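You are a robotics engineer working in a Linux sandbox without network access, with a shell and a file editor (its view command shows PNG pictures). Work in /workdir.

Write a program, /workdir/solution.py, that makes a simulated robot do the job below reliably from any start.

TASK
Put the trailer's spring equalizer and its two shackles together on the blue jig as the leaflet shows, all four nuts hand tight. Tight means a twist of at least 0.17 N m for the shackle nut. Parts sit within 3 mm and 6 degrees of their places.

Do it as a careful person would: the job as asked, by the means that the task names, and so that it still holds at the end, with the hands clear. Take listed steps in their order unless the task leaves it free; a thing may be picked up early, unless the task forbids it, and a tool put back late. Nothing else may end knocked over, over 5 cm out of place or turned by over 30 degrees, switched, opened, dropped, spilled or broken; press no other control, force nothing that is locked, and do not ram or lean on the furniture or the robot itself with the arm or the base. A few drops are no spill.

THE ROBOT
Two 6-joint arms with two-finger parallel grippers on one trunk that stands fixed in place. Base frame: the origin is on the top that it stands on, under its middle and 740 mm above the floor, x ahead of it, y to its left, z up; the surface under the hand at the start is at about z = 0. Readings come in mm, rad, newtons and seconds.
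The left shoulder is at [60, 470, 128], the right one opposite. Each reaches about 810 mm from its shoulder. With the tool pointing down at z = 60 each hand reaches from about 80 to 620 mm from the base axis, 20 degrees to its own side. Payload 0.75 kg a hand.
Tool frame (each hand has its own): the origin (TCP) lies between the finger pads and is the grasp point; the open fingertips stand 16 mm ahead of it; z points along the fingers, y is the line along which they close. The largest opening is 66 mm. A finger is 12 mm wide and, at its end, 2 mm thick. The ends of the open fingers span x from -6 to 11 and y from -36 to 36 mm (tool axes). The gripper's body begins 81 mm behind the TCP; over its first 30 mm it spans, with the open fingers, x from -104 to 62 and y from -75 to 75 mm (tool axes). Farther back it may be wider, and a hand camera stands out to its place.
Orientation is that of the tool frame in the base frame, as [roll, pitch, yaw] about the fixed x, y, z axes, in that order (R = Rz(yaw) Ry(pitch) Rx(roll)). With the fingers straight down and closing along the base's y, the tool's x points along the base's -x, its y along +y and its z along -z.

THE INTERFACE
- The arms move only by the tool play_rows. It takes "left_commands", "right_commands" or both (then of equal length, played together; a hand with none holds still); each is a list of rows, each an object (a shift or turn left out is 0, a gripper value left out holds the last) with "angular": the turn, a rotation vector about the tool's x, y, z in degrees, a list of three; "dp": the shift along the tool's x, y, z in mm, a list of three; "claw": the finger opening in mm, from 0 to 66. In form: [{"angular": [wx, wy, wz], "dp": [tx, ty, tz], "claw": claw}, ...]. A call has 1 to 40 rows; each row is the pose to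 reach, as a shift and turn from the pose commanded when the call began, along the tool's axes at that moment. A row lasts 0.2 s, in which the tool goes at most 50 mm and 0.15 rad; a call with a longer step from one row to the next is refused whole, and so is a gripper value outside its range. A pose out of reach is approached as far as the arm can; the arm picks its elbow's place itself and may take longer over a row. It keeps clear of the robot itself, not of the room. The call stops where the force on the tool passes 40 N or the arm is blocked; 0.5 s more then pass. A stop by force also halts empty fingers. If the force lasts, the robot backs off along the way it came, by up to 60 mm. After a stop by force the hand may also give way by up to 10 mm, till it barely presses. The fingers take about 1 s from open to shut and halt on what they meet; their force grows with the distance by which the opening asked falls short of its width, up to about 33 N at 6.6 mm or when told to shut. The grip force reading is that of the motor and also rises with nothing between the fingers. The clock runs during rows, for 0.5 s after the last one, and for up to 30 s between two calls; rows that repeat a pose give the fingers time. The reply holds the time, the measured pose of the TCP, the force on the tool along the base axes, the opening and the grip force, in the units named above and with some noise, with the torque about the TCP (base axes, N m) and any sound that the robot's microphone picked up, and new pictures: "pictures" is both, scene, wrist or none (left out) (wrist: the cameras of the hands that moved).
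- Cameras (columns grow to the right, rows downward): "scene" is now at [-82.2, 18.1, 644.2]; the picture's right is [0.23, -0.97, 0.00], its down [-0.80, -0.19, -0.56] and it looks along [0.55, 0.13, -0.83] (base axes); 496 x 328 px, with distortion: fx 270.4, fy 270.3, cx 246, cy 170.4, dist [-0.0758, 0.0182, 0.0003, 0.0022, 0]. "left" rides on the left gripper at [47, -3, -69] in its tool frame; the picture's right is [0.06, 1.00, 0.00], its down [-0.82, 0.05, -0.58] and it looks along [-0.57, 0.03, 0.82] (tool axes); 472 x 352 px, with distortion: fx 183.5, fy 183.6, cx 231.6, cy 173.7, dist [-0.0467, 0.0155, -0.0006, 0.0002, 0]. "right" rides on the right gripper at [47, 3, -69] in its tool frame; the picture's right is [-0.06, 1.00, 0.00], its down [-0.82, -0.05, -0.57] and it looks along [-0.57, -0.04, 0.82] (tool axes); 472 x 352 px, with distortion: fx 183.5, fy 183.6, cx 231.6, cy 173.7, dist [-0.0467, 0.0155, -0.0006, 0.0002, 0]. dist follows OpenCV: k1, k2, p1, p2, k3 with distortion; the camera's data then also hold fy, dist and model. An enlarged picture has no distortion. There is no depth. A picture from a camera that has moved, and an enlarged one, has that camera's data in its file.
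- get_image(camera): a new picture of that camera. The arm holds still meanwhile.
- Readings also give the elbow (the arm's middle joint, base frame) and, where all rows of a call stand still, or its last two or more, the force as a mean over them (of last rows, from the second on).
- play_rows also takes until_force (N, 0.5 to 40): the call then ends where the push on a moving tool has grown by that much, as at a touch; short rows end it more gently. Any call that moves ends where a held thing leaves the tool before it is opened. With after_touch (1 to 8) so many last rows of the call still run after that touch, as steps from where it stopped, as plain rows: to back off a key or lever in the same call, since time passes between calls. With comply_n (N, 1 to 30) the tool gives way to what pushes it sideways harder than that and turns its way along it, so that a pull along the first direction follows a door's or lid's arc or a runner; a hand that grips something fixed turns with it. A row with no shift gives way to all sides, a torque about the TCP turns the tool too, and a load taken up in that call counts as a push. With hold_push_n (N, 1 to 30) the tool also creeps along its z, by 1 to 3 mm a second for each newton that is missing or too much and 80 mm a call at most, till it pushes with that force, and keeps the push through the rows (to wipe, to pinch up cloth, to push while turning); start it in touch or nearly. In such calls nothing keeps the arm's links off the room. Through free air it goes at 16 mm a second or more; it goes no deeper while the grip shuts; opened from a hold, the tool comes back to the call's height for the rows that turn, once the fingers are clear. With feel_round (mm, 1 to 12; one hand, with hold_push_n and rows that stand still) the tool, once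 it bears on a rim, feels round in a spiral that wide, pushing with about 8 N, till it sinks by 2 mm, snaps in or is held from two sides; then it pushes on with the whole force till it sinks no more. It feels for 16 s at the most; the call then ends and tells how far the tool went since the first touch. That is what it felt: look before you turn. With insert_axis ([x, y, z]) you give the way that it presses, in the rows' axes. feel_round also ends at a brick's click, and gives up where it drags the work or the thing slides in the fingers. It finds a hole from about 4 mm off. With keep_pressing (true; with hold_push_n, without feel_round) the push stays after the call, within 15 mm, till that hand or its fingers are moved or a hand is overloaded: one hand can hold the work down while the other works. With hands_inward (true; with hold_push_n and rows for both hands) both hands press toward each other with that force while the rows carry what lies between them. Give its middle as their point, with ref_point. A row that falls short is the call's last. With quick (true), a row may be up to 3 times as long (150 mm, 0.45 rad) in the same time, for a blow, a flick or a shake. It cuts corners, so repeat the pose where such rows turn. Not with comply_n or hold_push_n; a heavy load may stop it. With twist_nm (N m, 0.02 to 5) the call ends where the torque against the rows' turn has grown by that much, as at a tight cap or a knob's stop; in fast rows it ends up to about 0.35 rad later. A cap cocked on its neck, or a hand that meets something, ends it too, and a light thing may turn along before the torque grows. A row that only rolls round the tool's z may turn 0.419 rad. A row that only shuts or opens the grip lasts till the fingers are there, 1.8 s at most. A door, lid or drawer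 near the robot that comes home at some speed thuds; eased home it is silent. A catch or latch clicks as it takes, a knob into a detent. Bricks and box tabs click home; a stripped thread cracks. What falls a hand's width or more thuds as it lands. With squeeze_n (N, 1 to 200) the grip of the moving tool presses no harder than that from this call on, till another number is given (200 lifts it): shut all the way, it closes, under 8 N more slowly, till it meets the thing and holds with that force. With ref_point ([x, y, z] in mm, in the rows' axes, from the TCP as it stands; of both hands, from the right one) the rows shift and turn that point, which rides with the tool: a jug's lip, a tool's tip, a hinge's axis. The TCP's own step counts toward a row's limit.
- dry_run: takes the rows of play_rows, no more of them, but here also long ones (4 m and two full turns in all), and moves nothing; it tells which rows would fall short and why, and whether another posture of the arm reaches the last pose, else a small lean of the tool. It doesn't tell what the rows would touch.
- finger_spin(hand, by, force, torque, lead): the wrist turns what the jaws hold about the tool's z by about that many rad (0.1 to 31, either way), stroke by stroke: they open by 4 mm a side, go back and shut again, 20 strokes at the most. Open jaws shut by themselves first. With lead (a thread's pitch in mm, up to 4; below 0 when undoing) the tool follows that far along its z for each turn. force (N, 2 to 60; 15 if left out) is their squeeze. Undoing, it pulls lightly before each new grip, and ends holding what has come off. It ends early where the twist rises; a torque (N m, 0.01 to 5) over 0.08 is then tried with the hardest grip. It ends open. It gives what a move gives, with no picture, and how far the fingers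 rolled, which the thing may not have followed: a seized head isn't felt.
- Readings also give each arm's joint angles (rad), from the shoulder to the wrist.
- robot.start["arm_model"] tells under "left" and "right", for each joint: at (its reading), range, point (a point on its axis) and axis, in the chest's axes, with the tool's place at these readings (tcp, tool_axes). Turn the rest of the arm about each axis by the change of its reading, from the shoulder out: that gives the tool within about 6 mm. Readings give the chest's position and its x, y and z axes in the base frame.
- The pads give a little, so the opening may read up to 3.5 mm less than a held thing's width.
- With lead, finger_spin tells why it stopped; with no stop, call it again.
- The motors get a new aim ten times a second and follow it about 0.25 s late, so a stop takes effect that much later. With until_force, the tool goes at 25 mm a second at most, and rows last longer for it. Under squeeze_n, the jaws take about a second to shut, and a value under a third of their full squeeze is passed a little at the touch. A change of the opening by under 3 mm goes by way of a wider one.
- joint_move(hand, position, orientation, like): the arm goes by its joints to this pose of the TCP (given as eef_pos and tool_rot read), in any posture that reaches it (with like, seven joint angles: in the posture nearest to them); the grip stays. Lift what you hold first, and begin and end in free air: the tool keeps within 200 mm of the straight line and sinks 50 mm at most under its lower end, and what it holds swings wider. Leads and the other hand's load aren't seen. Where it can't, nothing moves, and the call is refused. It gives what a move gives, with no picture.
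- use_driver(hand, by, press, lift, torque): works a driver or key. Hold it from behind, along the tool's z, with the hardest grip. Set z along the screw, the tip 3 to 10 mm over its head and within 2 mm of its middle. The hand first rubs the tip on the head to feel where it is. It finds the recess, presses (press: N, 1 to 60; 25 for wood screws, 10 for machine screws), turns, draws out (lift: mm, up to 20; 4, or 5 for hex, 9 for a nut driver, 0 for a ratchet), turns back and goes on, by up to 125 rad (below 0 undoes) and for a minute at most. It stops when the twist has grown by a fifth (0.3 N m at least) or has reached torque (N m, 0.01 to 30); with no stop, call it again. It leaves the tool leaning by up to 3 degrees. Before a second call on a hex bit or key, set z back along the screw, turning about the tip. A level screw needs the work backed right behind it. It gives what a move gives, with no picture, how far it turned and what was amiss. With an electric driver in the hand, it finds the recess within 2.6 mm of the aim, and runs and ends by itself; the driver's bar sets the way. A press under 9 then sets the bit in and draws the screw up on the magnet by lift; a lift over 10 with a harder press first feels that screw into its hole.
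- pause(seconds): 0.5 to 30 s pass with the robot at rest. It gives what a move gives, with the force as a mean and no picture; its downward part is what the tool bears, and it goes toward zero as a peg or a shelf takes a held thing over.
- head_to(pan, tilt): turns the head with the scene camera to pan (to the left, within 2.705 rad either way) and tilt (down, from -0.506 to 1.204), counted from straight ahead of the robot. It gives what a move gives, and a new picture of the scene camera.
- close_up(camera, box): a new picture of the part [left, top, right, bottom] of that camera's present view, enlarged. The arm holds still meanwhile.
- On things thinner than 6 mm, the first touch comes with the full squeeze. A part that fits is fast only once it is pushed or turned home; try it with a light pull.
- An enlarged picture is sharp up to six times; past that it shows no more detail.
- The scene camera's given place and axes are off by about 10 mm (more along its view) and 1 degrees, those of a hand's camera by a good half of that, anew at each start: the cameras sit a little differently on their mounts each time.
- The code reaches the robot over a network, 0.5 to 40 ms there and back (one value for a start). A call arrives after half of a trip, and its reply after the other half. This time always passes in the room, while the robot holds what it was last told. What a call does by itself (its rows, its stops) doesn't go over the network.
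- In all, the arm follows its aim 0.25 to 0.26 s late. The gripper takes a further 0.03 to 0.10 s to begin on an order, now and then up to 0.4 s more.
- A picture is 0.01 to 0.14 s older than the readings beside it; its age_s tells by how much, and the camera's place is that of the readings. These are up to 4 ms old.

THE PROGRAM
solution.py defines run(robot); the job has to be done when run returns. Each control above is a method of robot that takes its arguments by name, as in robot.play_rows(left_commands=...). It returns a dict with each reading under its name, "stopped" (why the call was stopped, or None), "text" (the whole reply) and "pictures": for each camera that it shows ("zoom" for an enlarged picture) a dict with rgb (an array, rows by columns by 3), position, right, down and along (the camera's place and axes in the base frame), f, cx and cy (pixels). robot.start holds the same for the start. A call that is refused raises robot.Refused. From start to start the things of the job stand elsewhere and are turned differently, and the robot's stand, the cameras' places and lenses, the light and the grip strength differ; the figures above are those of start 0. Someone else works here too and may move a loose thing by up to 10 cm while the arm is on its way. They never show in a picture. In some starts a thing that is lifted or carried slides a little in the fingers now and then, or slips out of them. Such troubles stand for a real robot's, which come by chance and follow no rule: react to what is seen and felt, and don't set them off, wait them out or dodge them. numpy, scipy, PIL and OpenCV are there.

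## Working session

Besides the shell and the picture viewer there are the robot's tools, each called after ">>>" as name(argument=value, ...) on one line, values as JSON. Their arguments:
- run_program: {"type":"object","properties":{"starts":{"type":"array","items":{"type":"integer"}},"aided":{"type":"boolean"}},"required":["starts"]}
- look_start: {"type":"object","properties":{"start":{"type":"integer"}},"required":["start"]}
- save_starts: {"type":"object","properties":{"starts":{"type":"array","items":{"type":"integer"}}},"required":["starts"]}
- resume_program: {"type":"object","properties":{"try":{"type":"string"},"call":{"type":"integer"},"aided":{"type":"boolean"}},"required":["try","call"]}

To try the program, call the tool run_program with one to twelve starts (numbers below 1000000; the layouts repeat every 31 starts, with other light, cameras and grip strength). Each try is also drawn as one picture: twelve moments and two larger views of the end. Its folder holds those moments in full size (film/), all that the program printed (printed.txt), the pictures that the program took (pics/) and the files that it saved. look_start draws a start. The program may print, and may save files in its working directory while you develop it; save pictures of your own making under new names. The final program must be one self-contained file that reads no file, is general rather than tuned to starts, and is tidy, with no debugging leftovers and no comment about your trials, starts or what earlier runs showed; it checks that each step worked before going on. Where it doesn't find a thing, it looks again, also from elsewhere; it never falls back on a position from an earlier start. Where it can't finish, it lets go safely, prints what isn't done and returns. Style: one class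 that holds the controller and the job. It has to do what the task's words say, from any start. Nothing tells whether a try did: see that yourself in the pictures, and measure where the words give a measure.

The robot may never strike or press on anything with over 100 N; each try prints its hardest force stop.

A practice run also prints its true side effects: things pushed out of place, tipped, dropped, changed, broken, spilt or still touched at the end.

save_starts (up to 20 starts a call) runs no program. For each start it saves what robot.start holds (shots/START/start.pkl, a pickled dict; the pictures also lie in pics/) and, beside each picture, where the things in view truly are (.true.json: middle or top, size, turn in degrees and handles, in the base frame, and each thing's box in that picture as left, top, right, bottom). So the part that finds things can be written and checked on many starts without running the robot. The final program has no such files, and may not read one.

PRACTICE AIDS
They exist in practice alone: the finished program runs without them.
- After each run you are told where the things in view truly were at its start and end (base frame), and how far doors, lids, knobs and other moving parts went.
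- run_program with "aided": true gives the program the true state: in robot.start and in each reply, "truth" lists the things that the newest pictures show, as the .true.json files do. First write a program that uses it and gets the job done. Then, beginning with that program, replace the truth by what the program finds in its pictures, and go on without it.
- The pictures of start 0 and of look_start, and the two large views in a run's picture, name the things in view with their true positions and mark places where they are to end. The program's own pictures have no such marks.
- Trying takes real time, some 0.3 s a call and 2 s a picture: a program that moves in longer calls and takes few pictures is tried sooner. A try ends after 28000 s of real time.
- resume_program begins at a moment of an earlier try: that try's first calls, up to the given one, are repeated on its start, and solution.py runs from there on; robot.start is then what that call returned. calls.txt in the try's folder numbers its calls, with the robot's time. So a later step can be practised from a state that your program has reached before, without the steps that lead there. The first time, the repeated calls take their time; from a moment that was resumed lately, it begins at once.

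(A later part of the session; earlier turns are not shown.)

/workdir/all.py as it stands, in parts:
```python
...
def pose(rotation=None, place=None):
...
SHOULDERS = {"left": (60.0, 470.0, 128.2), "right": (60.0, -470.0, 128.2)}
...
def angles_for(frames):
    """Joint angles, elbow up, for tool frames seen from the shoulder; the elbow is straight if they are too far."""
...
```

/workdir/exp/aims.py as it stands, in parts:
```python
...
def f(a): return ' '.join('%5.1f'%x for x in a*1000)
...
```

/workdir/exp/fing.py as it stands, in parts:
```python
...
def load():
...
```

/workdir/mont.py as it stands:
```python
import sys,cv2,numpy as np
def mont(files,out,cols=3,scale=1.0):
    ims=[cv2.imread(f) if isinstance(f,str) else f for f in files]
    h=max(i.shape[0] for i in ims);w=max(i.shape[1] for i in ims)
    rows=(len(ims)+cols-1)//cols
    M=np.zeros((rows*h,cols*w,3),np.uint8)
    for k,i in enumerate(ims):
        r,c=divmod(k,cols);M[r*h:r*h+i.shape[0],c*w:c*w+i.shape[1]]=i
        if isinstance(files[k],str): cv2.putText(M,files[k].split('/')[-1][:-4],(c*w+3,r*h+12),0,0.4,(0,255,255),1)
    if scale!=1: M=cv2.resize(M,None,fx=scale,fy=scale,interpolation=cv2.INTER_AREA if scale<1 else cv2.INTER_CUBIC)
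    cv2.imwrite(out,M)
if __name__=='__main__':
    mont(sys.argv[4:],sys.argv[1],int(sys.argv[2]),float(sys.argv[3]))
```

```bash
cd /workdir && cat src/f_plan.py src/g_control.py
```

```text
# ---------------------------------------------------------------- room to move

def clearance(obstacles, frames, balls):
    """For each frame, the room (up to 30 mm) between the obstacles and the balls that ride on it."""
    points = np.einsum("...ij,kj->...ki", frames[..., :3, :3], balls[:, :3]) + frames[..., None, :3, 3]
    radii = np.broadcast_to(balls[:, 3], points.shape[:-1])
    room = np.full(radii.shape, 30.0)
    for form, frame in obstacles:
        local = apply(inv(frame), points)
        near = np.nonzero(np.maximum(form.low - local, local - form.high).max(-1) - radii < room)
        if len(near[0]):
            room[near] = np.minimum(room[near], shape_distance(form, local[near]) - radii[near])
    return room.min(-1)


def carried(balls, frame):
    return np.c_[apply(frame, balls[:, :3]), balls[:, 3]]


def between(start, end, step=12.0):
    """Joint angles on the way from start to end, about step (mm) apart at the hand."""
    count = int(norm((end - start) * [550, 550, 400, 220, 220, 110]) / step) + 1
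    return np.linspace(start, end, count + 1)[1:]


def raised(arm, angles, height, radius=None):
    """The same turn of the tool at a greater height, as near to the shoulder as reach demands or radius asks."""
    frame = inv(arm.base) @ tool_of(arm, angles)
    frame[2, 3] = max(frame[2, 3], height - arm.base[2, 3])
    outward = frame[:3, 3] * [1, 1, 0]
    pulls = np.arange(0, 200, 15) + (norm(outward) - radius if radius else 0)
    options = angles_for(np.array([shifted(frame, -pull * unit(outward)) for pull in pulls])) - arm.offsets
    return options[np.argmax(within_limits(options))]


def route(arm, start, end, balls, obstacles):
    """Corners of a short way between two postures that keeps clear of the obstacles, and its least room."""
    ends = tool_of(arm, np.array([start, end]))
    at_ends = clearance(obstacles, ends, balls)
    best = None
    for height, radius in [(0, None)] + [(h, r) for h in (90, 130, 170, 210, 260, 320) for r in (None, 400, 300)]:
        corners = [start, raised(arm, start, height), raised(arm, end, height), end]
        if radius:
            corners.insert(2, raised(arm, (corners[1] + corners[2]) / 2, height, radius))
        frames = tool_of(arm, np.concatenate([between(a, b) for a, b in zip(corners, corners[1:])]))
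        from_ends = norm(frames[:, None, :2, 3] - ends[:, :2, 3], axis=2)
        needed = np.minimum((at_ends - 3 + 0.25 * from_ends).min(1), 24)
        spare = (clearance(obstacles, frames, balls) - needed).min()
        if best is None or spare > best[1]:
            best = corners[1:], spare
        if spare >= 0:
            break
    return best


# ---------------------------------------------------------------- the controller and the job

class Setback(Exception):
    """A step did not work out; the job looks again and goes on from there."""


class Assembler:
    def __init__(self, robot):
        self.robot = robot
        self.base = np.eye(4)
        self.parts = []
        self.lenses = dict(robot.start["pictures"])
        self.arms = [Record(name=name, shoulder=pose(None, place), held=None, sightings=[], in_step=False,
                            parked=False, sag=np.array([0, 0.015, 0.007, 0, 0, 0])) for name, place in SHOULDERS.items()]
        self.take_readings(robot.start)
        for arm in self.arms:
            arm.aim = arm.angles.copy()
            arm.given_mount = inv(arm.shoulder @ tool_at(arm.angles)) @ camera_frame(self.lenses[arm.name])

    # ------------------------------------------------------------ moving

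    def take_readings(self, reply):
        for arm in self.arms:
            rotation = Rotation.from_euler("xyz", reply[arm.name + "_tool_rot"]).as_matrix()
            arm.angles = angles_for(inv(arm.shoulder) @ pose(rotation, reply[arm.name + "_eef_pos"]))
            arm.width = reply[arm.name + "_width"]
            arm.force, arm.torque = (np.array(reply[f"{arm.name}_ft_{key}"]) for key in ("force", "torque"))
        return reply

    def play(self, arm, aims, claw=None, **options):
        """Send the motors through these aims, one a row."""
        for first in range(0, len(aims), 40):
            steps = inv(tool_at(arm.aim)) @ tool_at(aims[first:first + 40])
            rows = [{"dp": step[:3, 3].tolist(), "angular": (turn_vector(step) / DEG).tolist()} for step in steps]
            if claw is not None:
                rows[0]["claw"] = float(claw)
            reply = self.take_readings(self.robot.play_rows(**{arm.name + "_commands": rows}, **options))
            if reply["stopped"] or "out of reach" in reply["text"]:
                arm.aim, arm.in_step = arm.angles - arm.sag, False
                raise Setback(f"the {arm.name} arm stopped: {reply['stopped'] or 'out of reach'}")
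            arm.aim = np.array(aims[first:first + 40][-1])

    def get_in_step(self, arm):
        """Rows count from the last command, which is unknown at first and after a stop: set it anew."""
        if not arm.in_step:
            aim = arm.angles - arm.sag
            frame = arm.shoulder @ tool_at(aim)
            self.take_readings(self.robot.joint_move(
                hand=arm.name, position=frame[:3, 3].tolist(),
                orientation=Rotation.from_matrix(frame[:3, :3]).as_euler("xyz").tolist()))
            arm.aim, arm.in_step = aim, True

    def glide(self, arm, corners, speed=100.0, claw=None, free=True):
        """Move through postures at about speed (mm/s), each motor leading by its play. Free moves teach the sag."""
        aims, here, ways = [], arm.angles, np.zeros(6)
        for corner in corners:
            count = len(between(here, corner, speed * ROW_TIME / 1.4))
            ways = np.where(abs(corner - here) > 0.003, np.sign(corner - here), ways)
            shares = np.arange(1, count + 1) / count
            shares -= 0.4 * np.sin(2 * np.pi * shares) / (2 * np.pi)
            aims += list(here + np.outer(shares, corner - here) - arm.sag + ways * PLAY)
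            here = corner
        self.play(arm, aims + aims[-1:], claw, quick=True)
        if free:
            self.learn_sag(arm, here, ways)

    @staticmethod
    def learn_sag(arm, expected, ways):
        ways = np.r_[ways[0], max(ways[1], 0), ways[2:]]
        arm.sag = np.clip(arm.sag + abs(ways) * (arm.angles - expected) * [1, 1, 1, 0.6, 0.6, 0.6], -0.06, 0.08)

    def settle(self, arm, goal, points, hover=0.0, tolerance=0.4, slack=1.0, tries=7):
        """Work the joints through their friction till points of the tool stand right for the goal frame.

        With hover, the shoulder alone keeps them that much higher (within slack), so that lowering the
        shoulder, which disturbs no other joint, brings them home. Returns the sideways miss that is left.
        """
        target = motors_for(arm, goal)
        rates = point_rates(arm, target, points)
        rise = rates[:, 2].mean(0)
        sideways = (rates[:, :2] - rates[:, :2, 1:2] * rise / rise[1]).reshape(-1, 6)
        wrist = np.r_[sideways[:, 3:], 12 * np.eye(3)]
        for attempt in range(tries + 1):
            off = arm.angles - target
            miss, too_high = norm((sideways @ off).reshape(-1, 2), axis=1).max(), rise @ off - hover
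            if attempt == tries or (miss < tolerance and abs(too_high) < slack and abs(np.delete(off, 1)).max() < 0.02):
                return miss
            ways = np.r_[np.where(abs(off[:3]) > [0.003, np.inf, 0.005], -np.sign(off[:3]), 0), 0, 0, 0]
            wanted = np.where(ways == 0, off, 0)
            wanted[3:] = np.linalg.lstsq(wrist, np.r_[-sideways[:, :3] @ wanted[:3], 0, 0, 0], rcond=None)[0]
            too_high = rise @ wanted - hover
            if abs(too_high) > 0.7 * slack:
                wanted[1], ways[1] = wanted[1] - too_high / rise[1], 1
            aims = target + wanted - arm.sag + DITHER
            aims[:3] += ways * (PLAY - DITHER[:3])
            if too_high < -0.7 * slack:
                aims = np.r_[[aims[0] - [0, 0.05, 0, 0, 0, 0]] * 3, aims]
            self.play(arm, aims, quick=True)
            self.learn_sag(arm, target + wanted, np.r_[ways[:3], 1, 1, 1])

    def lower(self, arm, depth, push=6.0):
        """Lower the tool by the shoulder alone till it is that much deeper or presses with about push (N)."""
        floor = tool_of(arm)[2, 3] - depth
        lever = -point_rates(arm, arm.angles, [PINCH])[0, 2, 1]
        strain = push * lever / SHOULDER_STIFFNESS
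        for extra in (0, 0.3, 0.6, 1.0):
            left = (tool_of(arm)[2, 3] - floor) / lever
            if left * lever < 0.8:
                break
            end = arm.aim.copy()
            end[1] = max(end[1], arm.angles[1] - arm.sag[1] + PLAY[1] + min(left + extra * strain, max(left, strain)))
            self.play(arm, np.linspace(arm.aim, end, 2 + int((end - arm.aim)[1] * lever / 4))[1:])

    def straight(self, arm, goal, speed=60.0, claw=None, free=True):
        """Move the tool to a frame along a straight line."""
        start = tool_of(arm)
        step = gap(start, goal)
        count = int(norm(step[:3]) / (speed * ROW_TIME)) + 1
        frames = np.array([nudged(start, step * share) for share in np.arange(1, count + 1) / count])
        self.glide(arm, np.clip(motors_for(arm, frames), LOWEST - 0.04, HIGHEST + 0.04), 400, claw, free)

    def grip(self, arm, claw, **options):
        self.play(arm, [arm.aim], claw, **options)

    def obstacles(self, without=None):
        fixed = [(form, np.eye(4)) for form in (GROUND, JIG, PEGS, RESTS, LEAFLET)] + [(ROBOT, self.base)]
        return fixed + [(part.kind.shape, part.frame) for part in self.parts if part is not without]

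    @staticmethod
    def moving_balls(arm, width):
        balls = hand_balls(round(width))
        return np.r_[balls, carried(arm.held.kind.balls, arm.in_hand)] if arm.held else balls

    def travel(self, arm, end, claw=None):
        """Go to a posture round whatever stands in the way, with the other arm parked."""
        for other in self.arms:
            if other is not arm:
                self.park(other)
        corners, _ = route(arm, arm.angles, end, self.moving_balls(arm, max(arm.width, claw or 0)),
                           self.obstacles(arm.held))
        arm.parked = False
        self.glide(arm, corners, 170 if arm.held else 260, claw)
        self.get_in_step(arm)

    def park(self, arm):
        if not arm.parked:
            arm.parked = True
            self.travel(arm, PARKED)
            arm.parked = True

    def withdraw(self):
        """Swing the arms, which start above the work, out of the head camera's sight."""
        for arm in self.arms:
            self.glide(arm, [np.r_[arm.angles[0], PARKED[1:5], arm.angles[5]], PARKED], 260, WIDE_OPEN, free=False)
            self.get_in_step(arm)
            arm.parked = True
```

```bash
cd /workdir && cat src/h_see.py src/i_handle.py; cat build.py exp/devhooks.py exp/t1.py exp/t2.py
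```

```text
    # ------------------------------------------------------------ looking

    def enlarge(self, camera, directions):
        """An enlarged picture that takes in these directions (camera axes) as far as the camera sees them."""
        lens = self.lenses[camera]
        size = np.array(np.shape(lens["rgb"])[1::-1])
        flat = directions[:, :2] / np.maximum(directions[:, 2:], 1e-3)
        pixels = np.clip(lens["f"] * flat + [lens["cx"], lens["cy"]], 0, size)
        half = size * np.clip((np.ptp(pixels, axis=0) / size).max(), 1 / 6, 1) / 2
        middle = np.clip((pixels.min(0) + pixels.max(0)) / 2, half, size - half)
        box = np.round(np.r_[middle - half, middle + half]).astype(int).tolist()
        return make_view(self.robot.close_up(camera=camera, box=box)["pictures"]["zoom"])

    def look(self, arm, points, margin=8.0):
        """A hand camera's view of points, set in the jig's frame."""
        points = (np.reshape(points, (-1, 1, 3)) + margin * np.r_[np.eye(3), -np.eye(3)]).reshape(-1, 3)
        view = self.enlarge(arm.name, apply(inv(tool_of(arm) @ arm.mount), points))
        arm.angles = angles_for(inv(arm.shoulder) @ view.frame @ inv(arm.given_mount))
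        view.tool = tool_of(arm)
        view.frame, view.screens = view.tool @ arm.mount, [(fingers(round(arm.width)), view.tool, 1.0)]
        return view

    def find_jig(self):
        """Find the jig with the head camera; from then on, everything is reckoned in the jig's frame."""
        for pan, tilt in ((0, 1.0), (0.4, 0.9), (-0.4, 0.9), (0, 0.7)):
            self.take_readings(self.robot.head_to(pan=pan, tilt=tilt))
            wide = self.enlarge("scene", np.array([[-0.7, -0.4, 1], [0.7, 0.4, 1]]))
            for place, yaw in blue_plates(wide):
                corners = apply(pose(turn(Z * yaw), place), box_corners(JIG) * 1.3)
                views = [self.enlarge("scene", apply(inv(wide.frame), corners)), wide]
                found = search(views, [(JIG, np.eye(4)), (BOARD, np.eye(4))],
                               [pose(turn(Z * (yaw + twist)), place) for twist in (0, -0.05, 0.05)],
                               (15, 15, 15, 0.03, 0.03, 0.05), 25, 10)
                if found.score > 0.4:
                    self.head = inv(found.frame)
                    self.base = inv(pose(turn(Z * heading(found.frame[:, 0])), found.frame[:3, 3] * [1, 1, 0]))
                    for arm in self.arms:
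                        arm.given_base = self.base @ arm.shoulder
                        set_model(arm, np.zeros(15))
                    return
        raise Setback("the jig is not in sight")

    def sight_fingers(self, arm):
        view = self.look(arm, apply(tool_of(arm), [(4, -36, 12), (4, 36, 12)]), 14)
        view.frame, view.screens = arm.mount, []
        guesses = [pose(turn(Z * twist), arm.mount[:3, 2] * depth) for depth in (0, -5, 5, -10, 10, -15, 15)
                   for twist in (-0.015, 0.015)]
        found = search([view], [(fingers(round(arm.width)), np.eye(4))], guesses, (8, 8, 8, 0.02, 0.02, 0.03), 16, 2)
        if found.score > 0.5:
            add_sighting(arm, view, found, None)
        return found.score > 0.5

    def calibrate(self, arm):
        """Learn where an arm's tool and camera truly are, from sights of its fingers and of the jig."""
        facing = heading(-arm.base[:3, 3])
        seen, seen_fingers = 0, False
        for twist, lean, aside, height in CALIBRATION_LOOKS:
            rotation = turn(Z * (facing + aside * DEG)) @ turn(-Y * lean * DEG) @ turn(Z * twist * DEG) @ turn(Y * np.pi)
            along = rotation @ unit([-0.15, 0, 1])
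            frame = pose(rotation, along * height / along[2] - rotation @ arm.mount[:3, 3])
            self.travel(arm, raised(arm, motors_for(arm, frame), 140), 50)
            view = self.look(arm, box_corners(JIG), 15)
            seen_fingers = seen_fingers or self.sight_fingers(arm)
            view.frame = view.tool @ arm.mount
            rough = seen < 3
            guesses = [pose(turn(Z * a), Z * z) for z in (0, -10, 10) for a in (0, -0.05, 0.05, -0.1, 0.1)]
            found = search([view], [(JIG, np.eye(4))], guesses, (15, 15, 15, 0.08, 0.08, 0.08),
                           35 if rough else 15, 9 if rough else 5, enough=0.62)
            if found.score > 0.5:
                add_sighting(arm, view, found, motors_for(arm, view.tool))
                seen += 1
            if seen >= 6 and seen_fingers:
                return
        raise Setback(f"the {arm.name} hand's camera does not find the jig")

    # ------------------------------------------------------------ choosing grips

    def grip_costs(self, arm, part, frame, lift, opening=None):
        """For each likeness of the part at a frame and each grip: how awkward that is, endless if impossible."""
        ways = part.kind.grips
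        tools = (frame @ part.kind.symmetries)[:, None] @ np.array([way.frame for way in ways])
        low, high = motors_for(arm, tools), motors_for(arm, pose(None, Z * lift) @ tools)
        possible = within_limits(low) & within_limits(high) & (tools[..., 2, 2] < -0.55)
        costs = np.full(possible.shape, np.inf)
        if possible.any():
            room = clearance(self.obstacles(part), tools[possible], hand_balls(opening or ways[0].opening))
            strain = np.maximum(0, 0.9 - high[possible, 2]) * 4 + np.maximum(0, abs(low[possible, 5]) - 2.4) * 3
            costs[possible] = np.where(room > 2, 12 / np.maximum(room, 2) + strain, np.inf)
            costs[possible] += 0.05 * abs(low[possible, 5]) + 40 * tools[possible, 2, 1] ** 2
        return costs

    def plan(self, part, goal, entry):
        """The easiest way for one hand to take a part from where it is to a goal, or None."""
        best = None
        for arm in self.arms:
            taking = self.grip_costs(arm, part, part.frame, 45)
            if np.isinf(taking).all():
                continue
            leaving = self.grip_costs(arm, part, shifted(goal, Z * part.kind.drop), entry - part.kind.drop + 12,
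                                      part.kind.grips[0].width + 10)
            totals = taking.min(0) + leaving.min(0) + [way.cost for way in part.kind.grips]
            index = totals.argmin()
            if totals[index] < (best.cost if best else np.inf):
                best = Record(arm=arm, cost=totals[index], grip=part.kind.grips[index],
                              start=part.frame @ part.kind.symmetries[taking[:, index].argmin()],
                              goal=goal @ part.kind.symmetries[leaving[:, index].argmin()])
        return best

    # ------------------------------------------------------------ taking

    def measure(self, view, part, spread, leeway, reach=2.0):
        """Fit a part that is not in a hand to a view, near where it is believed to be."""
        others = [(other.kind.shape, other.frame, 0.5) for other in self.parts
                  if other is not part and norm(other.frame[:3, 3] - part.frame[:3, 3]) < 170]
        view = Record(**{**vars(view), "screens": view.screens + others})
        local = seen_from(view, part.frame)
        found = search([local], [(part.kind.shape, np.eye(4))], [np.eye(4)], spread, leeway, reach)
        found.frame = part.frame @ found.frame
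        return found

    def measure_held(self, arm):
        """See how the part sits in the fingers."""
        part = arm.held
        view = self.look(arm, apply(tool_of(arm) @ arm.in_hand, box_corners(part.kind.shape)), 4)
        pinch = pose(None, PINCH)
        guesses = [pose(turn(Y * a)) for a in (0, -0.15, 0.15, -0.3, 0.3)]
        found = search([seen_from(view, view.tool @ pinch)], [(part.kind.shape, inv(pinch) @ arm.in_hand)], guesses,
                       (3, 0.5, 3, 0.04, 0.12, 0.03), 5, 2, enough=0.65)
        if found.score > 0.4:
            arm.in_hand = pinch @ found.frame @ inv(pinch) @ arm.in_hand
        part.frame = view.tool @ arm.in_hand
        return found.score > 0.4

    def pick(self, part, plan):
        arm, way = plan.arm, plan.grip
        part.frame = plan.start
        corners = apply(part.frame, box_corners(part.kind.shape))
        tool = part.frame @ way.frame
        above = corners[:, 2].max() - apply(tool, PINCH)[2] + 12
        aside = tool @ pose(None, -15 * X)
        back = (apply(tool, PINCH)[2] + above + 20 - apply(aside, PINCH)[2]) / tool[2, 2]
        self.travel(arm, raised(arm, motors_for(arm, aside @ pose(None, back * Z)), 0), WIDE_OPEN)
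        found = self.measure(self.look(arm, corners, 12), part, (8, 8, 2, 0.02, 0.02, 0.1), 12, 3)
        if found.score < 0.4:
            raise Setback(f"a {part.kind.name} is not where it was")
        part.frame = found.frame
        tool = part.frame @ way.frame
        self.glide(arm, motors_for(arm, np.array([shifted(tool, Z * (above + h)) for h in (18, 0)])), claw=way.opening)
        self.settle(arm, shifted(tool, Z * above), [PINCH], tolerance=1.5, slack=5)
        self.straight(arm, shifted(tool, Z))
        self.settle(arm, tool, [PINCH], tolerance=0.8, slack=1.2, tries=3)
        self.play(arm, [arm.angles - arm.sag], 0)
        self.grip(arm, 0)
        if abs(arm.width - way.width + 1.5) > 4:
            raise Setback(f"the fingers missed a {part.kind.name}")
        arm.held, arm.in_hand = part, inv(way.frame)
        self.glide(arm, [raised(arm, arm.angles, tool[2, 3] + 40)], 60)
        self.measure_held(arm)

    # ------------------------------------------------------------ putting

    def approach(self, arm, goal, hover=6.0, tolerance=0.4):
        """Bring the held part over a frame, so that the shoulder alone can lower it there."""
        tool, feet = goal @ inv(arm.in_hand), apply(arm.in_hand, arm.held.kind.feet)
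        target = motors_for(arm, tool)
        lift = np.eye(6)[1] / point_rates(arm, target, feet)[:, 2, 1].mean()
        self.glide(arm, [target + lift * (hover + 16), target + lift * (hover + 3)], 60)
        return self.settle(arm, tool, feet, hover, tolerance, slack=2.5)

    def release(self, arm, rise):
        part = arm.held
        self.play(arm, [arm.angles - arm.sag], part.kind.grips[0].width + 10)
        arm.held = None
        self.straight(arm, shifted(tool_of(arm), Z * rise), free=False)

    def height_over(self, arm, goal):
        feet = arm.held.kind.feet
        return (apply(tool_of(arm) @ arm.in_hand, feet) - apply(goal, feet))[:, 2].mean()

    def sight_seat(self, arm, goal, entry):
        """Carry the held part over its seat and see where that is: the shift that the goal needs."""
        part = arm.held
        tool = shifted(goal, Z * (entry + 28)) @ inv(arm.in_hand)
        self.travel(arm, raised(arm, motors_for(arm, shifted(tool, -25 * unit(tool[:3, 0] * [1, 1, 0]))), 0))
        self.measure_held(arm)
        feet = apply(goal, part.kind.feet)
        view = self.look(arm, np.r_[feet, feet + Z * entry], 40)
        view.screens += [(p.kind.shape, p.frame, 1.0) for p in self.parts if p.seat or p is part]
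        found = search([view], [(JIG, np.eye(4))], [np.eye(4)], (3, 3, 3, 0.005, 0.005, 0.005), 4, 2)
        correction = found.frame
        links = [p for p in self.parts if p.kind is LINK and p.seat and abs(p.frame[1, 3] - goal[1, 3]) < 10]
        for link in links:
            view = self.look(arm, feet + Z * entry, 22)
            found = self.measure(view, link, (2, 2, 0.7, 0.004, 0.004, 0.03), 3, 1.5)
            if found.score > 0.4:
                link.frame = found.frame
            correction = link.frame @ inv(link.seat.frame)
        return correction

    def put_on(self, part, plan, seat):
        arm = plan.arm
        goal = self.sight_seat(arm, plan.goal, seat.entry) @ plan.goal
        self.approach(arm, shifted(goal, Z * seat.entry))
        self.lower(arm, self.height_over(arm, goal) - seat.entry + 5)
        if part.kind is EQUALIZER:
            self.straight(arm, shifted(goal, Z * 58) @ inv(arm.in_hand), 30)
            self.settle(arm, shifted(goal, Z * 44) @ inv(arm.in_hand), apply(arm.in_hand, part.kind.feet), 6, 0.3, 2.5)
            self.lower(arm, self.height_over(arm, goal) - 44 + 6)
            if self.height_over(arm, goal) > 41.5:
                raise Setback("the equalizer does not go on")
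        if self.height_over(arm, goal) > seat.entry - 2.5:
            raise Setback(f"a {part.kind.name} does not go on")
        self.straight(arm, shifted(goal, Z * part.kind.drop) @ inv(arm.in_hand), 40, free=False)
        self.release(arm, 125 - apply(tool_of(arm), PINCH)[2])
        part.frame, part.seat = goal @ inv(plan.goal) @ seat.frame, seat
        self.straight(arm, tool_of(arm) @ pose(None, -20 * X), claw=WIDE_OPEN, free=False)
        found = self.measure(self.look(arm, apply(part.frame, box_corners(part.kind.shape))), part,
                             (2, 2, 2, 0.02, 0.02, 0.03), 3)
        part.frame = found.frame
import sys,glob,base64,zlib,dis,builtins,re
src=''.join(open(f).read() for f in sorted(glob.glob('/workdir/src/*.py')))
if len(sys.argv)>1:
    src+=open('/workdir/exp/devhooks.py').read()
    if len(sys.argv)>2: src+='BLOB=%r\n'%base64.b64encode(zlib.compress(open(sys.argv[2],'rb').read()))
    src+=open(sys.argv[1]).read()
code=compile(src,'solution.py','exec')
def walk(c):
    yield c
    for k in c.co_consts:
        if hasattr(k,'co_code'): yield from walk(k)
defined={i.argval for i in dis.get_instructions(code) if i.opname in('STORE_NAME','STORE_GLOBAL')}|set(dir(builtins))
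used={i.argval for c in walk(code) for i in dis.get_instructions(c) if i.opname in('LOAD_GLOBAL',)}
if used-defined: print('UNDEFINED',used-defined)
attrs=set(re.findall(r'self\.(\w+)\(',src))-set(re.findall(r'    def (\w+)',src))
if attrs: print('NO METHOD',attrs)
open('/workdir/solution.py','w').write(src)


# ---------------- dev hooks
import pickle, time, os, traceback, base64, zlib
np.set_printoptions(precision=1, suppress=True, linewidth=200, sign=' ', floatmode='fixed')
LOG=open('log.txt','w'); STATE=Record(t=0,n=0,calls=0,last=None,views=[],depth=0)
def log(*a,show=False):
    line='%4d %6.1f '%(STATE.calls,STATE.t)+' '*STATE.depth+' '.join(('%.2f'%x if isinstance(x,float) else str(x)) for x in a); LOG.write(line+'\n'); LOG.flush()
    if show: print(line)
def g6(a,b): return gap(a,b)*[1,1,1,57.3,57.3,57.3]
_search=search
def search(views,members,guesses,*a,**k):
    t=time.process_time(); r=_search(views,members,guesses,*a,**k)
    if getattr(STATE,'quiet',False): return r
    import sys; who=sys._getframe(1).f_code.co_name+'<'+sys._getframe(2).f_code.co_name
    v=views[0]; im=(255*(np.clip(v.rgb[...,::-1],0,255)/255)**.75).astype(np.uint8).copy()
    for form,local in members:
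        for u,w in outline(v,form,r.frame@local,v.screens)[1]: im[int(round(w)),int(round(u))]=(0,0,255)
    cv2.putText(im,'%d %s %.2f'%(STATE.n,who,r.score),(3,14),0,.5,(255,0,255),1); os.makedirs('fit',exist_ok=True); cv2.imwrite('fit/%03d.png'%STATE.n,im)
    log('fit#%d'%STATE.n,who,r.score,r.count,g6(guesses[0],r.frame),'cpu',time.process_time()-t); STATE.n+=1
    return r
class Spy:
    def __init__(s,r): s.r=r; s.start=r.start; s.Refused=r.Refused; s.replies=[]
    def __getattr__(s,n):
        def f(**k):
            r=getattr(s.r,n)(**k); STATE.calls+=1; STATE.t=r.get('time',STATE.t); STATE.last=r
            s.replies.append((n,k,{a:b for a,b in r.items() if a!='pictures'}))
            extra=[l for l in r['text'].split('\n') if not l.startswith(('time','left_','right_','chest','head','left joints','right joints'))]
            if n!='close_up' and (extra or r.get('stopped')): log('  !',n,r.get('stopped'),extra)
            return r
        return f
def trace(cls,*names):
    for n in names:
        def w(self,*a,_f=getattr(cls,n),_n=n,**k):
            c=STATE.calls; STATE.depth+=1
            try: r=_f(self,*a,**k)
            finally: STATE.depth-=1
            arm=a[0] if a and hasattr(a[0],'sag') else None
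            log(_n,'calls',STATE.calls-c,'->',r if isinstance(r,(float,bool,str,np.bool_)) else '',*((arm.name[0],apply(tool_of(arm),PINCH),'w',arm.width,'F',arm.force,'sag',(arm.sag*1000).round().astype(int)) if arm else ()))
            return r
        setattr(cls,n,w)
KIND={'link':LINK,'bushing':BUSHING,'equalizer':EQUALIZER,'strap':STRAP,'washer':WASHER,'nut':NUT}
def truth_origin(things): return np.array(max([t['centre'] for t in things if 'strap' in t['name']],key=lambda c:c[1]))*[1,1,0]+[-55,175,0]
def truth_parts(things):
    J=truth_origin(things); out=[]
    for t in things:
        k=KIND[t['name'].split()[-1]]; R=turn(Z*(t['yaw']+(90 if k is not NUT else 0))*DEG)
        out.append(Record(kind=k,seat=None,tilt=t['tilt'],frame=pose(R,np.array(t['centre'])-J)@pose(None,{'link':[0,0,-41.5],'equalizer':[-20,0,0]}.get(k.name,[0,0,0]))))
    return out
def dump_state(a,name):
    seats_=getattr(a,'seats',[])
    P=[{**vars(p),'kind':p.kind.name,'seat':next((i for i,s in enumerate(seats_) if s is p.seat),None)} for p in a.parts]
    A=[{**vars(r),'held':next((i for i,p in enumerate(a.parts) if p is r.held),None)} for r in a.arms]
    os.makedirs('state',exist_ok=True)
    pickle.dump(dict(parts=P,arms=A,base=a.base,head=a.head,lenses={k:{**v,'rgb':np.zeros(v['rgb'].shape,np.uint8)} for k,v in a.lenses.items()}),open(f'state/{STATE.calls}.pkl','wb')); log('STATE',name)
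def load_state(cls,robot,blob):
    d=pickle.loads(zlib.decompress(base64.b64decode(blob))); robot.start={**robot.pause(seconds=.5),'pictures':d['lenses']}; a=cls(robot); a.base=d['base']; a.head=d['head']
    if not hasattr(a,'seats'): a.seats=seats()
    a.parts=[Record(**{**p,'kind':KIND[p['kind']],'seat':None if p['seat'] is None else a.seats[p['seat']]}) for p in d['parts']]
    for arm,r in zip(a.arms,d['arms']): vars(arm).update({**r,'held':None if r['held'] is None else a.parts[r['held']]})
    a.take_readings(robot.start); return a
trace(Assembler,'settle','lower','straight','travel','grip','calibrate','release')
def run(robot):
    robot=Spy(robot); a=Assembler(robot); a.seats=seats()
    try:
        a.withdraw(); a.find_jig()
        things=robot.get_image(camera='scene')['truth']; J=truth_origin(things); log('J',J,a.base[:3,3],show=True)
        a.parts=truth_parts(things)
        for arm in a.arms: a.calibrate(arm); log(arm.name,arm.model*np.r_[[100]*6,[1]*6,[100]*3],arm.base[:3,3]+J,show=True)
        for seat in a.seats[:14]:
            dump_state(a,seat.kind.name)
            plans=[(a.plan(p,seat.frame,seat.entry),p) for p in a.parts if p.kind is seat.kind and not p.seat and p.tilt<3]
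            plans=[x for x in plans if x[0]]
            if not plans: log('no plan',seat.kind.name,show=True); continue
            plan,part=min(plans,key=lambda x:x[0].cost)
            log('PLAN',part.kind.name,plan.arm.name,part.frame[:3,3],'tilt',angle_between(plan.grip.frame[:3,2],-Z)/DEG,plan.cost)
            a.pick(part,plan); dump_state(a,'held'); a.put_on(part,plan,seat)
            tr=[t for t in STATE.last['truth'] if part.kind.name in t['name']]; t=min(tr,key=lambda t:norm(t['centre']-J-seat.frame[:3,3])) if tr else None
            log('DONE',part.kind.name,g6(seat.frame,part.frame),t and (t['centre']-J,t['yaw'],t['tilt']),show=True)
        dump_state(a,'end')
    except Exception: log(traceback.format_exc()[-500:],show=True)
    pickle.dump(robot.replies,open('replies.pkl','wb'))
trace(Assembler,'settle','lower','straight','travel','grip','calibrate','release')
def run(robot):
    robot=Spy(robot); a=load_state(Assembler,robot,BLOB); J=np.array([405,15,0])
    try:
        for seat in a.seats[7:8]:
            dump_state(a,seat.kind.name)
            plans=[(a.plan(p,seat.frame,seat.entry),p) for p in a.parts if p.kind is seat.kind and not p.seat and p.tilt<3]
            plans=[x for x in plans if x[0]]
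            if not plans: log('no plan',seat.kind.name,show=True); continue
            plan,part=min(plans,key=lambda x:x[0].cost)
            log('PLAN',part.kind.name,plan.arm.name,part.frame[:3,3],'tilt',angle_between(plan.grip.frame[:3,2],-Z)/DEG,plan.cost)
            a.pick(part,plan); dump_state(a,'held'); a.put_on(part,plan,seat)
            tr=[t for t in STATE.last['truth'] if part.kind.name in t['name']]; t=min(tr,key=lambda t:norm(t['centre']-J-seat.frame[:3,3])) if tr else None
            log('DONE',part.kind.name,g6(seat.frame,part.frame),t and (t['centre']-J,t['yaw'],t['tilt']),show=True)
        dump_state(a,'end')
    except Exception: log(traceback.format_exc()[-300:],show=True)
    pickle.dump(robot.replies,open('replies.pkl','wb'))
```

```bash
cd /workdir && ls runs | tail -30; ls runs/012_start7 runs/013_start7 runs/014_start7 runs/015_start7; cat exp/t3.py exp/calls.py exp/aims.py; cat dev.py; cat py; ls start0/pics
```

```text
002_start1
003_start0
004_start1
004_start5
004_start7
004_start8
005_start11
005_start2
005_start5
006_start5
007_start5
008_start0
009_start0
010_start7
011_start4
011_start7
012_start7
013_start7
014_start7
015_start7
runs/012_start7:
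calls.txt
film
film.png
fit
log.txt
pics
printed.txt
replies.pkl
solution.py
state

runs/013_start7:
calls.txt
film
film.png
fit
log.txt
pics
printed.txt
replies.pkl
solution.py
state

runs/014_start7:
calls.txt
film
film.png
fit
log.txt
pics
printed.txt
replies.pkl
solution.py
state

runs/015_start7:
calls.txt
film
film.png
log.txt
pics
printed.txt
replies.pkl
solution.py
def run(robot):
    robot=Spy(robot); a=Assembler(robot); arm=a.arms[1]
    q0=np.array([0.3,0.6,0.85,0.0,1.5,0.]); a.glide(arm,[q0],200); a.get_in_step(arm); u0=arm.aim.copy()
    def jm(u):
        fr=arm.shoulder@tool_at(u); a.take_readings(robot.joint_move(hand='right',position=fr[:3,3].tolist(),orientation=Rotation.from_matrix(fr[:3,:3]).as_euler('xyz').tolist())); arm.aim=u
    d=np.array([12,0,-25,14,14,14])/1000
    def test(name,f,n=8):
        t=STATE.t; Q=[]
        for i in range(n): f(i); Q.append((arm.angles-u0)*1000)
        Q=np.array(Q); print('%-9s'%name,'sd',Q.std(0),'mean',Q.mean(0),'t %.1f'%((STATE.t-t)/n))
    test('zero',lambda i:robot and a.take_readings(robot.play_rows(right_commands=[{}])))
    test('tiny',lambda i:a.play(arm,[u0+1e-5*(i%2)]))
    test('small',lambda i:a.play(arm,[u0+[0,.002*(i%2),0,0,0,0]]))
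    test('back',lambda i:a.play(arm,[u0+d,u0+d,u0]))
    test('backhold',lambda i:a.play(arm,[u0+d,u0+d,u0,u0,u0]))
    test('backslow',lambda i:a.play(arm,[u0+d,u0+d,u0+d*.4,u0+d*.15,u0+d*.05,u0]))
    test('backzero',lambda i:(a.play(arm,[u0+d,u0+d,u0]),a.take_readings(robot.play_rows(right_commands=[{}]))))
    test('backjm',lambda i:(a.play(arm,[u0+d]),jm(u0)))
    test('jmjm',lambda i:(jm(u0+d),jm(u0)))
    Q=[]
    for i in range(14): jm(u0-np.array([1,0,0,1,1,1])*.001*i); Q.append((arm.angles-u0)*1000)
    print(np.array(Q).T)
    pickle.dump(robot.replies,open('replies.pkl','wb'))
import sys
from dev import *
np.set_printoptions(precision=2,suppress=True,linewidth=200,sign=' ',floatmode='fixed')
L=pickle.load(open(sys.argv[1]+'/replies.pkl','rb')); h=sys.argv[2]; a,b=int(sys.argv[3]),int(sys.argv[4])
for i,(n,k,r) in enumerate(L,1):
    if a<=i<=b and 'time' in r:
        T=pose(Rotation.from_euler('xyz',r[h+'_tool_rot']).as_matrix(),np.array(r[h+'_eef_pos'])-SHOULDERS[h]); q=angles_for(T)
        Jm=np.array([gap(tool_at(q),tool_at(q+1e-5*e))/1e-5 for e in np.eye(6)])*[.001,.001,.001,1,1,1]
        print(i,n[:6],len(k.get(h+'_commands',[])),r[h+'_eef_pos'],'q',(q*1000).round().astype(int),'F',r[h+'_ft_force'],'tau',Jm@np.r_[r[h+'_ft_force'],r[h+'_ft_torque']],r[h+'_width'],r[h+'_grip_force'])
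import sys
from dev import *
np.set_printoptions(precision=1,suppress=True,linewidth=200,sign=' ',floatmode='fixed')
def series(d,h):
    L=pickle.load(open(d+'/replies.pkl','rb')); out=[]; C=None
    f=sorted(glob.glob(d+'/state/1.pkl'))
    if f: C=tool_at([a for a in pickle.load(open(f[0],'rb'))['arms'] if a['name']==h][0]['aim'])
    for i,(n,k,r) in enumerate(L,1):
        if 'time' not in r: continue
        q=angles_for(pose(Rotation.from_euler('xyz',r[h+'_tool_rot']).as_matrix(),np.array(r[h+'_eef_pos'])-SHOULDERS[h])); U=None
        if n=='joint_move' and k['hand']==h: C=pose(Rotation.from_euler('xyz',k['orientation']).as_matrix(),np.array(k['position'])-SHOULDERS[h]); U=angles_for(C)[None]
        if h+'_commands' in k and C is not None:
            Ts=np.array([C@pose(turn(np.array(w['angular'])*DEG),w['dp']) for w in k[h+'_commands']]); C=Ts[-1]; U=angles_for(Ts)
            if r['stopped']: C=U=None
        out.append(Record(i=i,q=q,U=U,t=r['time'],r=r,k=k))
    return out
def f(a): return ' '.join('%5.1f'%x for x in a*1000)
if __name__=='__main__':
    S=series(sys.argv[1],sys.argv[2])
    for a,b in zip(map(int,sys.argv[3::2]),map(int,sys.argv[4::2])):
        T=[s for s in S if a<=s.i<=b and s.U is not None]; q0=T[-1].q
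        for s in T: print(s.i,'%2d'%len(s.U),'u0',f((s.U[-5 if len(s.U)>4 else 0]-q0)[:3]),'| u',f(s.U[-1]-q0),'| q',f(s.q-q0),'| q-u',f((s.q-s.U[-1])[3:]))
        print()
import glob,pickle,time,sys
_src=''.join(open(f).read() for f in sorted(glob.glob('/workdir/src/[a-y]_*.py')))
exec(compile(_src,'/workdir/all.py','exec')); open('/workdir/all.py','w').write(_src)
from mont import mont
np.set_printoptions(precision=2,suppress=True,linewidth=170)
def draw(view,items,scale=2,screens=None,gain=1.0):
    im=cv2.resize(np.clip(view.rgb[...,::-1]*gain,0,255).astype(np.uint8),None,fx=scale,fy=scale,interpolation=cv2.INTER_CUBIC)
    for k,(form,fr,*col) in enumerate(items):
        _,px,_=outline(view,form,fr,view.screens if screens is None else screens)
        for u,v in (px+0.5)*scale-0.5:
            im[int(round(v)),int(round(u))]=col[0] if col else (0,0,255)
    return im
def shape_ba(make,par,obs,iters=5,reach=1.5,fixed=(),spread=(5,5,5,.05,.05,.05),verbose=True,psig=1.0):
    """obs: list of Record(views, frame); make(**par)->shape. Edge counts must not depend on par: nearest-sample matching is used."""
    from scipy.spatial import cKDTree
    names=[k for k in par if k not in fixed]
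    for it in range(iters):
        S=make(**par); Ss=[make(**{**par,k:par[k]+0.01}) for k in names]
        D=[]
        for s2 in Ss:
            if len(s2.edges)==len(S.edges): D.append((s2.edges[:,:3]-S.edges[:,:3])/0.01)
            else:
                j=cKDTree(np.c_[s2.edges[:,:3],s2.edges[:,3:]*20]).query(np.c_[S.edges[:,:3],S.edges[:,3:]*20])[1]
                d=s2.edges[j,:3]-S.edges[:,:3]; d-=S.edges[:,3:6]*np.sum(d*S.edges[:,3:6],1)[:,None]; D.append(d/0.01)
        D=np.array(D); tree=cKDTree(S.edges[:,:3])
        H=np.eye(len(names))/psig**2; g=np.zeros(len(names)); sc=[]
        for o in obs:
            r=fit(o.views,[(S,np.eye(4))],o.frame,getattr(o,'spread',spread),reach,rounds=2,expected=getattr(o,'expected',None)); o.frame=r.frame; o.score=r.score; sc.append(r.score)
            A=np.zeros((6+len(names),)*2); b=np.zeros(6+len(names)); A[:6,:6]=np.diag(1/np.square(getattr(o,'spread',spread)))
            if hasattr(o,'expected'): b[:6]=A[:6,:6]@gap(o.frame,o.expected)
            for v in o.views:
                P,px,n=outline(v,S,o.frame,v.screens)
                if len(P)<5: continue
                scale=v.f/((P-v.frame[:3,3])@v.frame[:3,2])
                sl=np.c_[n,-np.sum(n*(px-v.centre),1)/v.f]@v.frame[:3,:3].T*scale[:,None]
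                idx=tree.query(apply(inv(o.frame),P))[1]
                J=np.c_[sl,np.cross(P-o.frame[:3,3],sl),np.einsum('kij,ij->ik',D[:,idx],sl@o.frame[:3,:3])]
                span=np.clip(reach*np.median(scale),2.5,30)
                off,w=edges_near(v,px,n,span); wd=np.maximum(span*0.35,np.maximum(.6,.12*scale))
                be=w*np.exp(-.5*(off/wd[:,None])**2); tot=be.sum(1)+1e-9; tr=tot/(tot+.25)/(3*wd)**2
                A+=J.T@(J*tr[:,None]); b+=J.T@(tr*(be*off).sum(1)/tot)
            K=A[6:,:6]@inv(A[:6,:6]); H+=A[6:,6:]-K@A[:6,6:]; g+=b[6:]-K@b[:6]
        d=np.linalg.solve(H,g)*1.3
        for k,x in zip(names,d): par[k]+=x
    if verbose: print('score %.2f'%np.mean(sc),{k:(round(float(par[k]),2),round(float(s),2)) for k,s in zip(names,np.sqrt(np.diag(inv(H))))})
    return par
#!/bin/bash
cd /workdir; OMP_NUM_THREADS=1 OPENBLAS_NUM_THREADS=1 PYTHONPATH=/workdir:/workdir/exp:$PYTHONPATH exec python3 "$@"
000_left.json
000_left.png
000_right.json
000_right.png
000_scene.json
000_scene.png
```

View /workdir/start0/pics/000_scene.png

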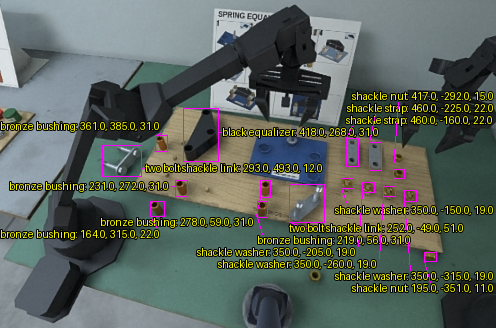

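```bash
cd /workdir && cat runs/015_start7/printed.txt | head -30; cat > exp/r15.py <<'E'
from aims import *
L=pickle.load(open('runs/015_start7/replies.pkl','rb')); h='right'
q0=np.array([0.3,0.6,0.85,0.0,1.5,0.])
for i,(n,k,r) in enumerate(L,1):
    q=angles_for(pose(Rotation.from_euler('xyz',r[h+'_tool_rot']).as_matrix(),np.array(r[h+'_eef_pos'])-SHOULDERS[h]))
    if 24<i<60: print(i,n[:5],len(k.get('right_commands',[])),f(q-q0),r[h+'_joint angles'] if h+'_joint angles' in r else [x for x in r if 'joint' in x])
E
./py exp/r15.py
```

```text
zero      sd [ 0.6  1.6  1.5  0.2  1.4  1.0] mean [-1.1  7.3  4.5 -0.5 -2.0 -0.4] t 0.7
tiny      sd [ 0.3  0.6  1.5  0.5  0.8  0.3] mean [-0.8  8.7  6.1 -0.6 -2.3 -1.3] t 0.7
small     sd [ 0.1  0.6  1.1  0.0  0.3  0.1] mean [-0.3  9.4 11.5 -1.4 -4.5 -0.8] t 0.7
back      sd [ 0.9  0.7  6.4  2.2  5.2  2.0] mean [  2.8  11.4   4.7   3.1   0.6   5.2] t 1.1
backhold  sd [ 0.7  0.9  6.8  2.2  4.1  1.8] mean [  1.8  14.5   0.9   2.1   3.6   4.6] t 1.5
backslow  sd [ 1.6  0.9  3.9  2.9  2.8  2.2] mean [  2.5  16.3   1.7   2.9   2.6   5.7] t 1.7
backzero  sd [ 1.0  1.0  4.9  1.7  3.5  2.2] mean [ 2.4 17.2 -1.1  1.8  6.3  5.1] t 1.8
backjm    sd [ 0.8  0.8  5.8  1.6  5.2  2.1] mean [  1.1  18.1   0.3   4.6   2.9   3.7] t 1.5
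jmjm      sd [ 0.8  1.0  5.8  1.6  5.4  2.9] mean [  2.1  18.4   2.1   3.8   1.5   4.3] t 1.5
[[  1.5   1.4   1.1  -1.1  -1.7  -4.5  -4.4  -4.7  -5.3  -5.3  -7.1  -7.3  -8.7 -11.7]
 [ 19.8  19.7  20.2  19.6  19.6  19.9  20.5  19.1  18.7  18.6  19.4  20.2  17.7  19.6]
 [  0.4   0.7  -0.5   0.5   0.9   0.2  -3.9  -0.9   0.4   0.9  -0.8   4.6   9.8   7.3]
 [  0.5   0.3  -0.4  -0.0   0.1   0.6  -0.4  -0.4  -8.3  -8.3  -9.5  -9.5  -9.2  -8.6]
 [  3.4   3.3   6.0   3.6   3.3   3.6   5.1   1.5   1.7   1.3   2.2 -12.0 -14.8 -14.1]
 [  4.8   5.7   4.5   2.3   1.7  -1.2  -0.9  -1.2  -1.3  -1.3  -5.0  -5.2  -6.5  -9.6]]
25 play_ 1  -0.2  -5.2   5.0  10.4  -5.2   0.4 [0.3, 0.597, 0.0, 0.852, 0.01, 1.497, 0.0]
26 play_ 1  -0.1  -4.8   4.8  10.4  -4.4   0.5 [0.3, 0.597, 0.0, 0.852, 0.01, 1.497, 0.0]
27 play_ 3   4.2  -3.1 -14.4  11.7  12.0   8.7 [0.304, 0.597, 0.0, 0.836, 0.014, 1.511, 0.007]
28 play_ 3   2.6  -4.9  -0.3  15.9  -2.4   7.7 [0.302, 0.597, 0.0, 0.845, 0.016, 1.501, 0.007]
29 play_ 3   1.5  -2.9  -9.8  16.1   5.1   6.7 [0.302, 0.597, 0.0, 0.84, 0.017, 1.506, 0.007]
30 play_ 3   1.6  -4.4  -0.9  18.7  -0.1   3.6 [0.302, 0.597, 0.0, 0.845, 0.019, 1.504, 0.003]
31 play_ 3   3.5  -3.5   2.0  12.3  -4.0   5.8 [0.304, 0.599, 0.0, 0.848, 0.012, 1.499, 0.005]
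32 play_ 3   3.2  -3.7   3.7  14.0  -2.5   7.4 [0.304, 0.599, 0.0, 0.85, 0.014, 1.501, 0.007]
33 play_ 3   3.0  -3.7   5.3  13.8  -4.2   8.2 [0.304, 0.599, 0.0, 0.852, 0.014, 1.499, 0.007]
34 play_ 3   2.8  -3.1  -3.8  16.8  -0.6   3.0 [0.302, 0.599, 0.0, 0.843, 0.017, 1.503, 0.002]
35 play_ 5   0.8  -2.4  -6.8  18.8   3.8   2.9 [0.302, 0.599, 0.0, 0.841, 0.017, 1.506, 0.003]
36 play_ 5   2.4  -1.0 -15.8  12.3   9.3   5.9 [0.302, 0.6, 0.0, 0.833, 0.012, 1.511, 0.005]
37 play_ 5   1.7   0.6 -14.1  14.0   8.0   7.0 [0.302, 0.6, 0.0, 0.836, 0.014, 1.51, 0.007]
38 play_ 5   1.2  -0.0  -0.9  11.5   0.5   4.7 [0.302, 0.6, 0.0, 0.848, 0.01, 1.501, 0.005]
39 play_ 5   3.1  -0.5   2.2  11.6  -2.3   9.5 [0.304, 0.6, 0.0, 0.85, 0.012, 1.501, 0.009]
40 play_ 5   1.9   0.0   3.8  14.6  -2.3   4.2 [0.302, 0.6, 0.0, 0.852, 0.014, 1.499, 0.003]
41 play_ 5   1.7   0.0  -8.1  14.3   5.6   6.0 [0.302, 0.6, 0.0, 0.84, 0.016, 1.508, 0.003]
42 play_ 5   1.6  -0.6  -9.1  14.3   5.2   5.9 [0.3, 0.6, 0.0, 0.838, 0.016, 1.51, 0.005]
43 play_ 6  -0.2   0.2   2.1  18.5  -2.8   4.7 [0.3, 0.6, 0.0, 0.85, 0.017, 1.499, 0.005]
44 play_ 6   4.3   0.1  -3.8  11.6   1.2   9.7 [0.304, 0.602, 0.0, 0.845, 0.012, 1.504, 0.009]
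45 play_ 6   2.6   1.2 -10.6  14.5   4.9   4.9 [0.304, 0.602, 0.0, 0.838, 0.014, 1.506, 0.003]
46 play_ 6   2.0   0.8 -10.5  16.2   5.2   6.2 [0.302, 0.602, 0.0, 0.838, 0.016, 1.506, 0.005]
47 play_ 6   0.7   2.7  -6.5  18.1   5.3   6.8 [0.3, 0.602, 0.0, 0.845, 0.017, 1.504, 0.005]
48 play_ 6   4.4   2.3  -2.2  10.8   4.4   8.9 [0.304, 0.602, 0.0, 0.846, 0.01, 1.506, 0.009]
49 play_ 6   4.3   1.4  -6.2  11.5   0.3   9.7 [0.304, 0.602, 0.0, 0.841, 0.012, 1.503, 0.009]
50 play_ 6   1.7   1.4  -5.2  16.6   1.2   3.9 [0.302, 0.602, 0.0, 0.843, 0.017, 1.504, 0.003]
51 play_ 3   1.6   1.3  -9.3  16.3   7.4   5.8 [0.302, 0.602, 0.0, 0.838, 0.016, 1.51, 0.003]
52 play_ 1   1.9   1.3  -6.2  14.2   6.3   6.3 [0.302, 0.602, 0.0, 0.841, 0.016, 1.51, 0.003]
53 play_ 3   2.8   1.9 -15.0  16.0  10.6   7.1 [0.302, 0.602, 0.0, 0.833, 0.016, 1.513, 0.007]
54 play_ 1   2.4   2.0 -14.9  16.1  10.4   6.7 [0.302, 0.602, 0.0, 0.833, 0.016, 1.513, 0.005]
55 play_ 3   4.1   1.9 -18.3  11.8  12.9   8.7 [0.304, 0.602, 0.0, 0.829, 0.012, 1.515, 0.009]
56 play_ 1   4.1   1.4 -16.4  10.8  11.5   8.7 [0.304, 0.604, 0.0, 0.831, 0.01, 1.515, 0.009]
57 play_ 3   3.4   3.7 -13.4  13.8  11.1   8.8 [0.304, 0.604, 0.0, 0.838, 0.012, 1.511, 0.009]
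58 play_ 1   3.8   2.9  -7.5  11.7   8.1   9.3 [0.304, 0.604, 0.0, 0.843, 0.012, 1.508, 0.009]
59 play_ 3   1.1   3.3 -14.2  16.9   8.4   2.4 [0.302, 0.604, 0.0, 0.836, 0.016, 1.51, 0.002]
```

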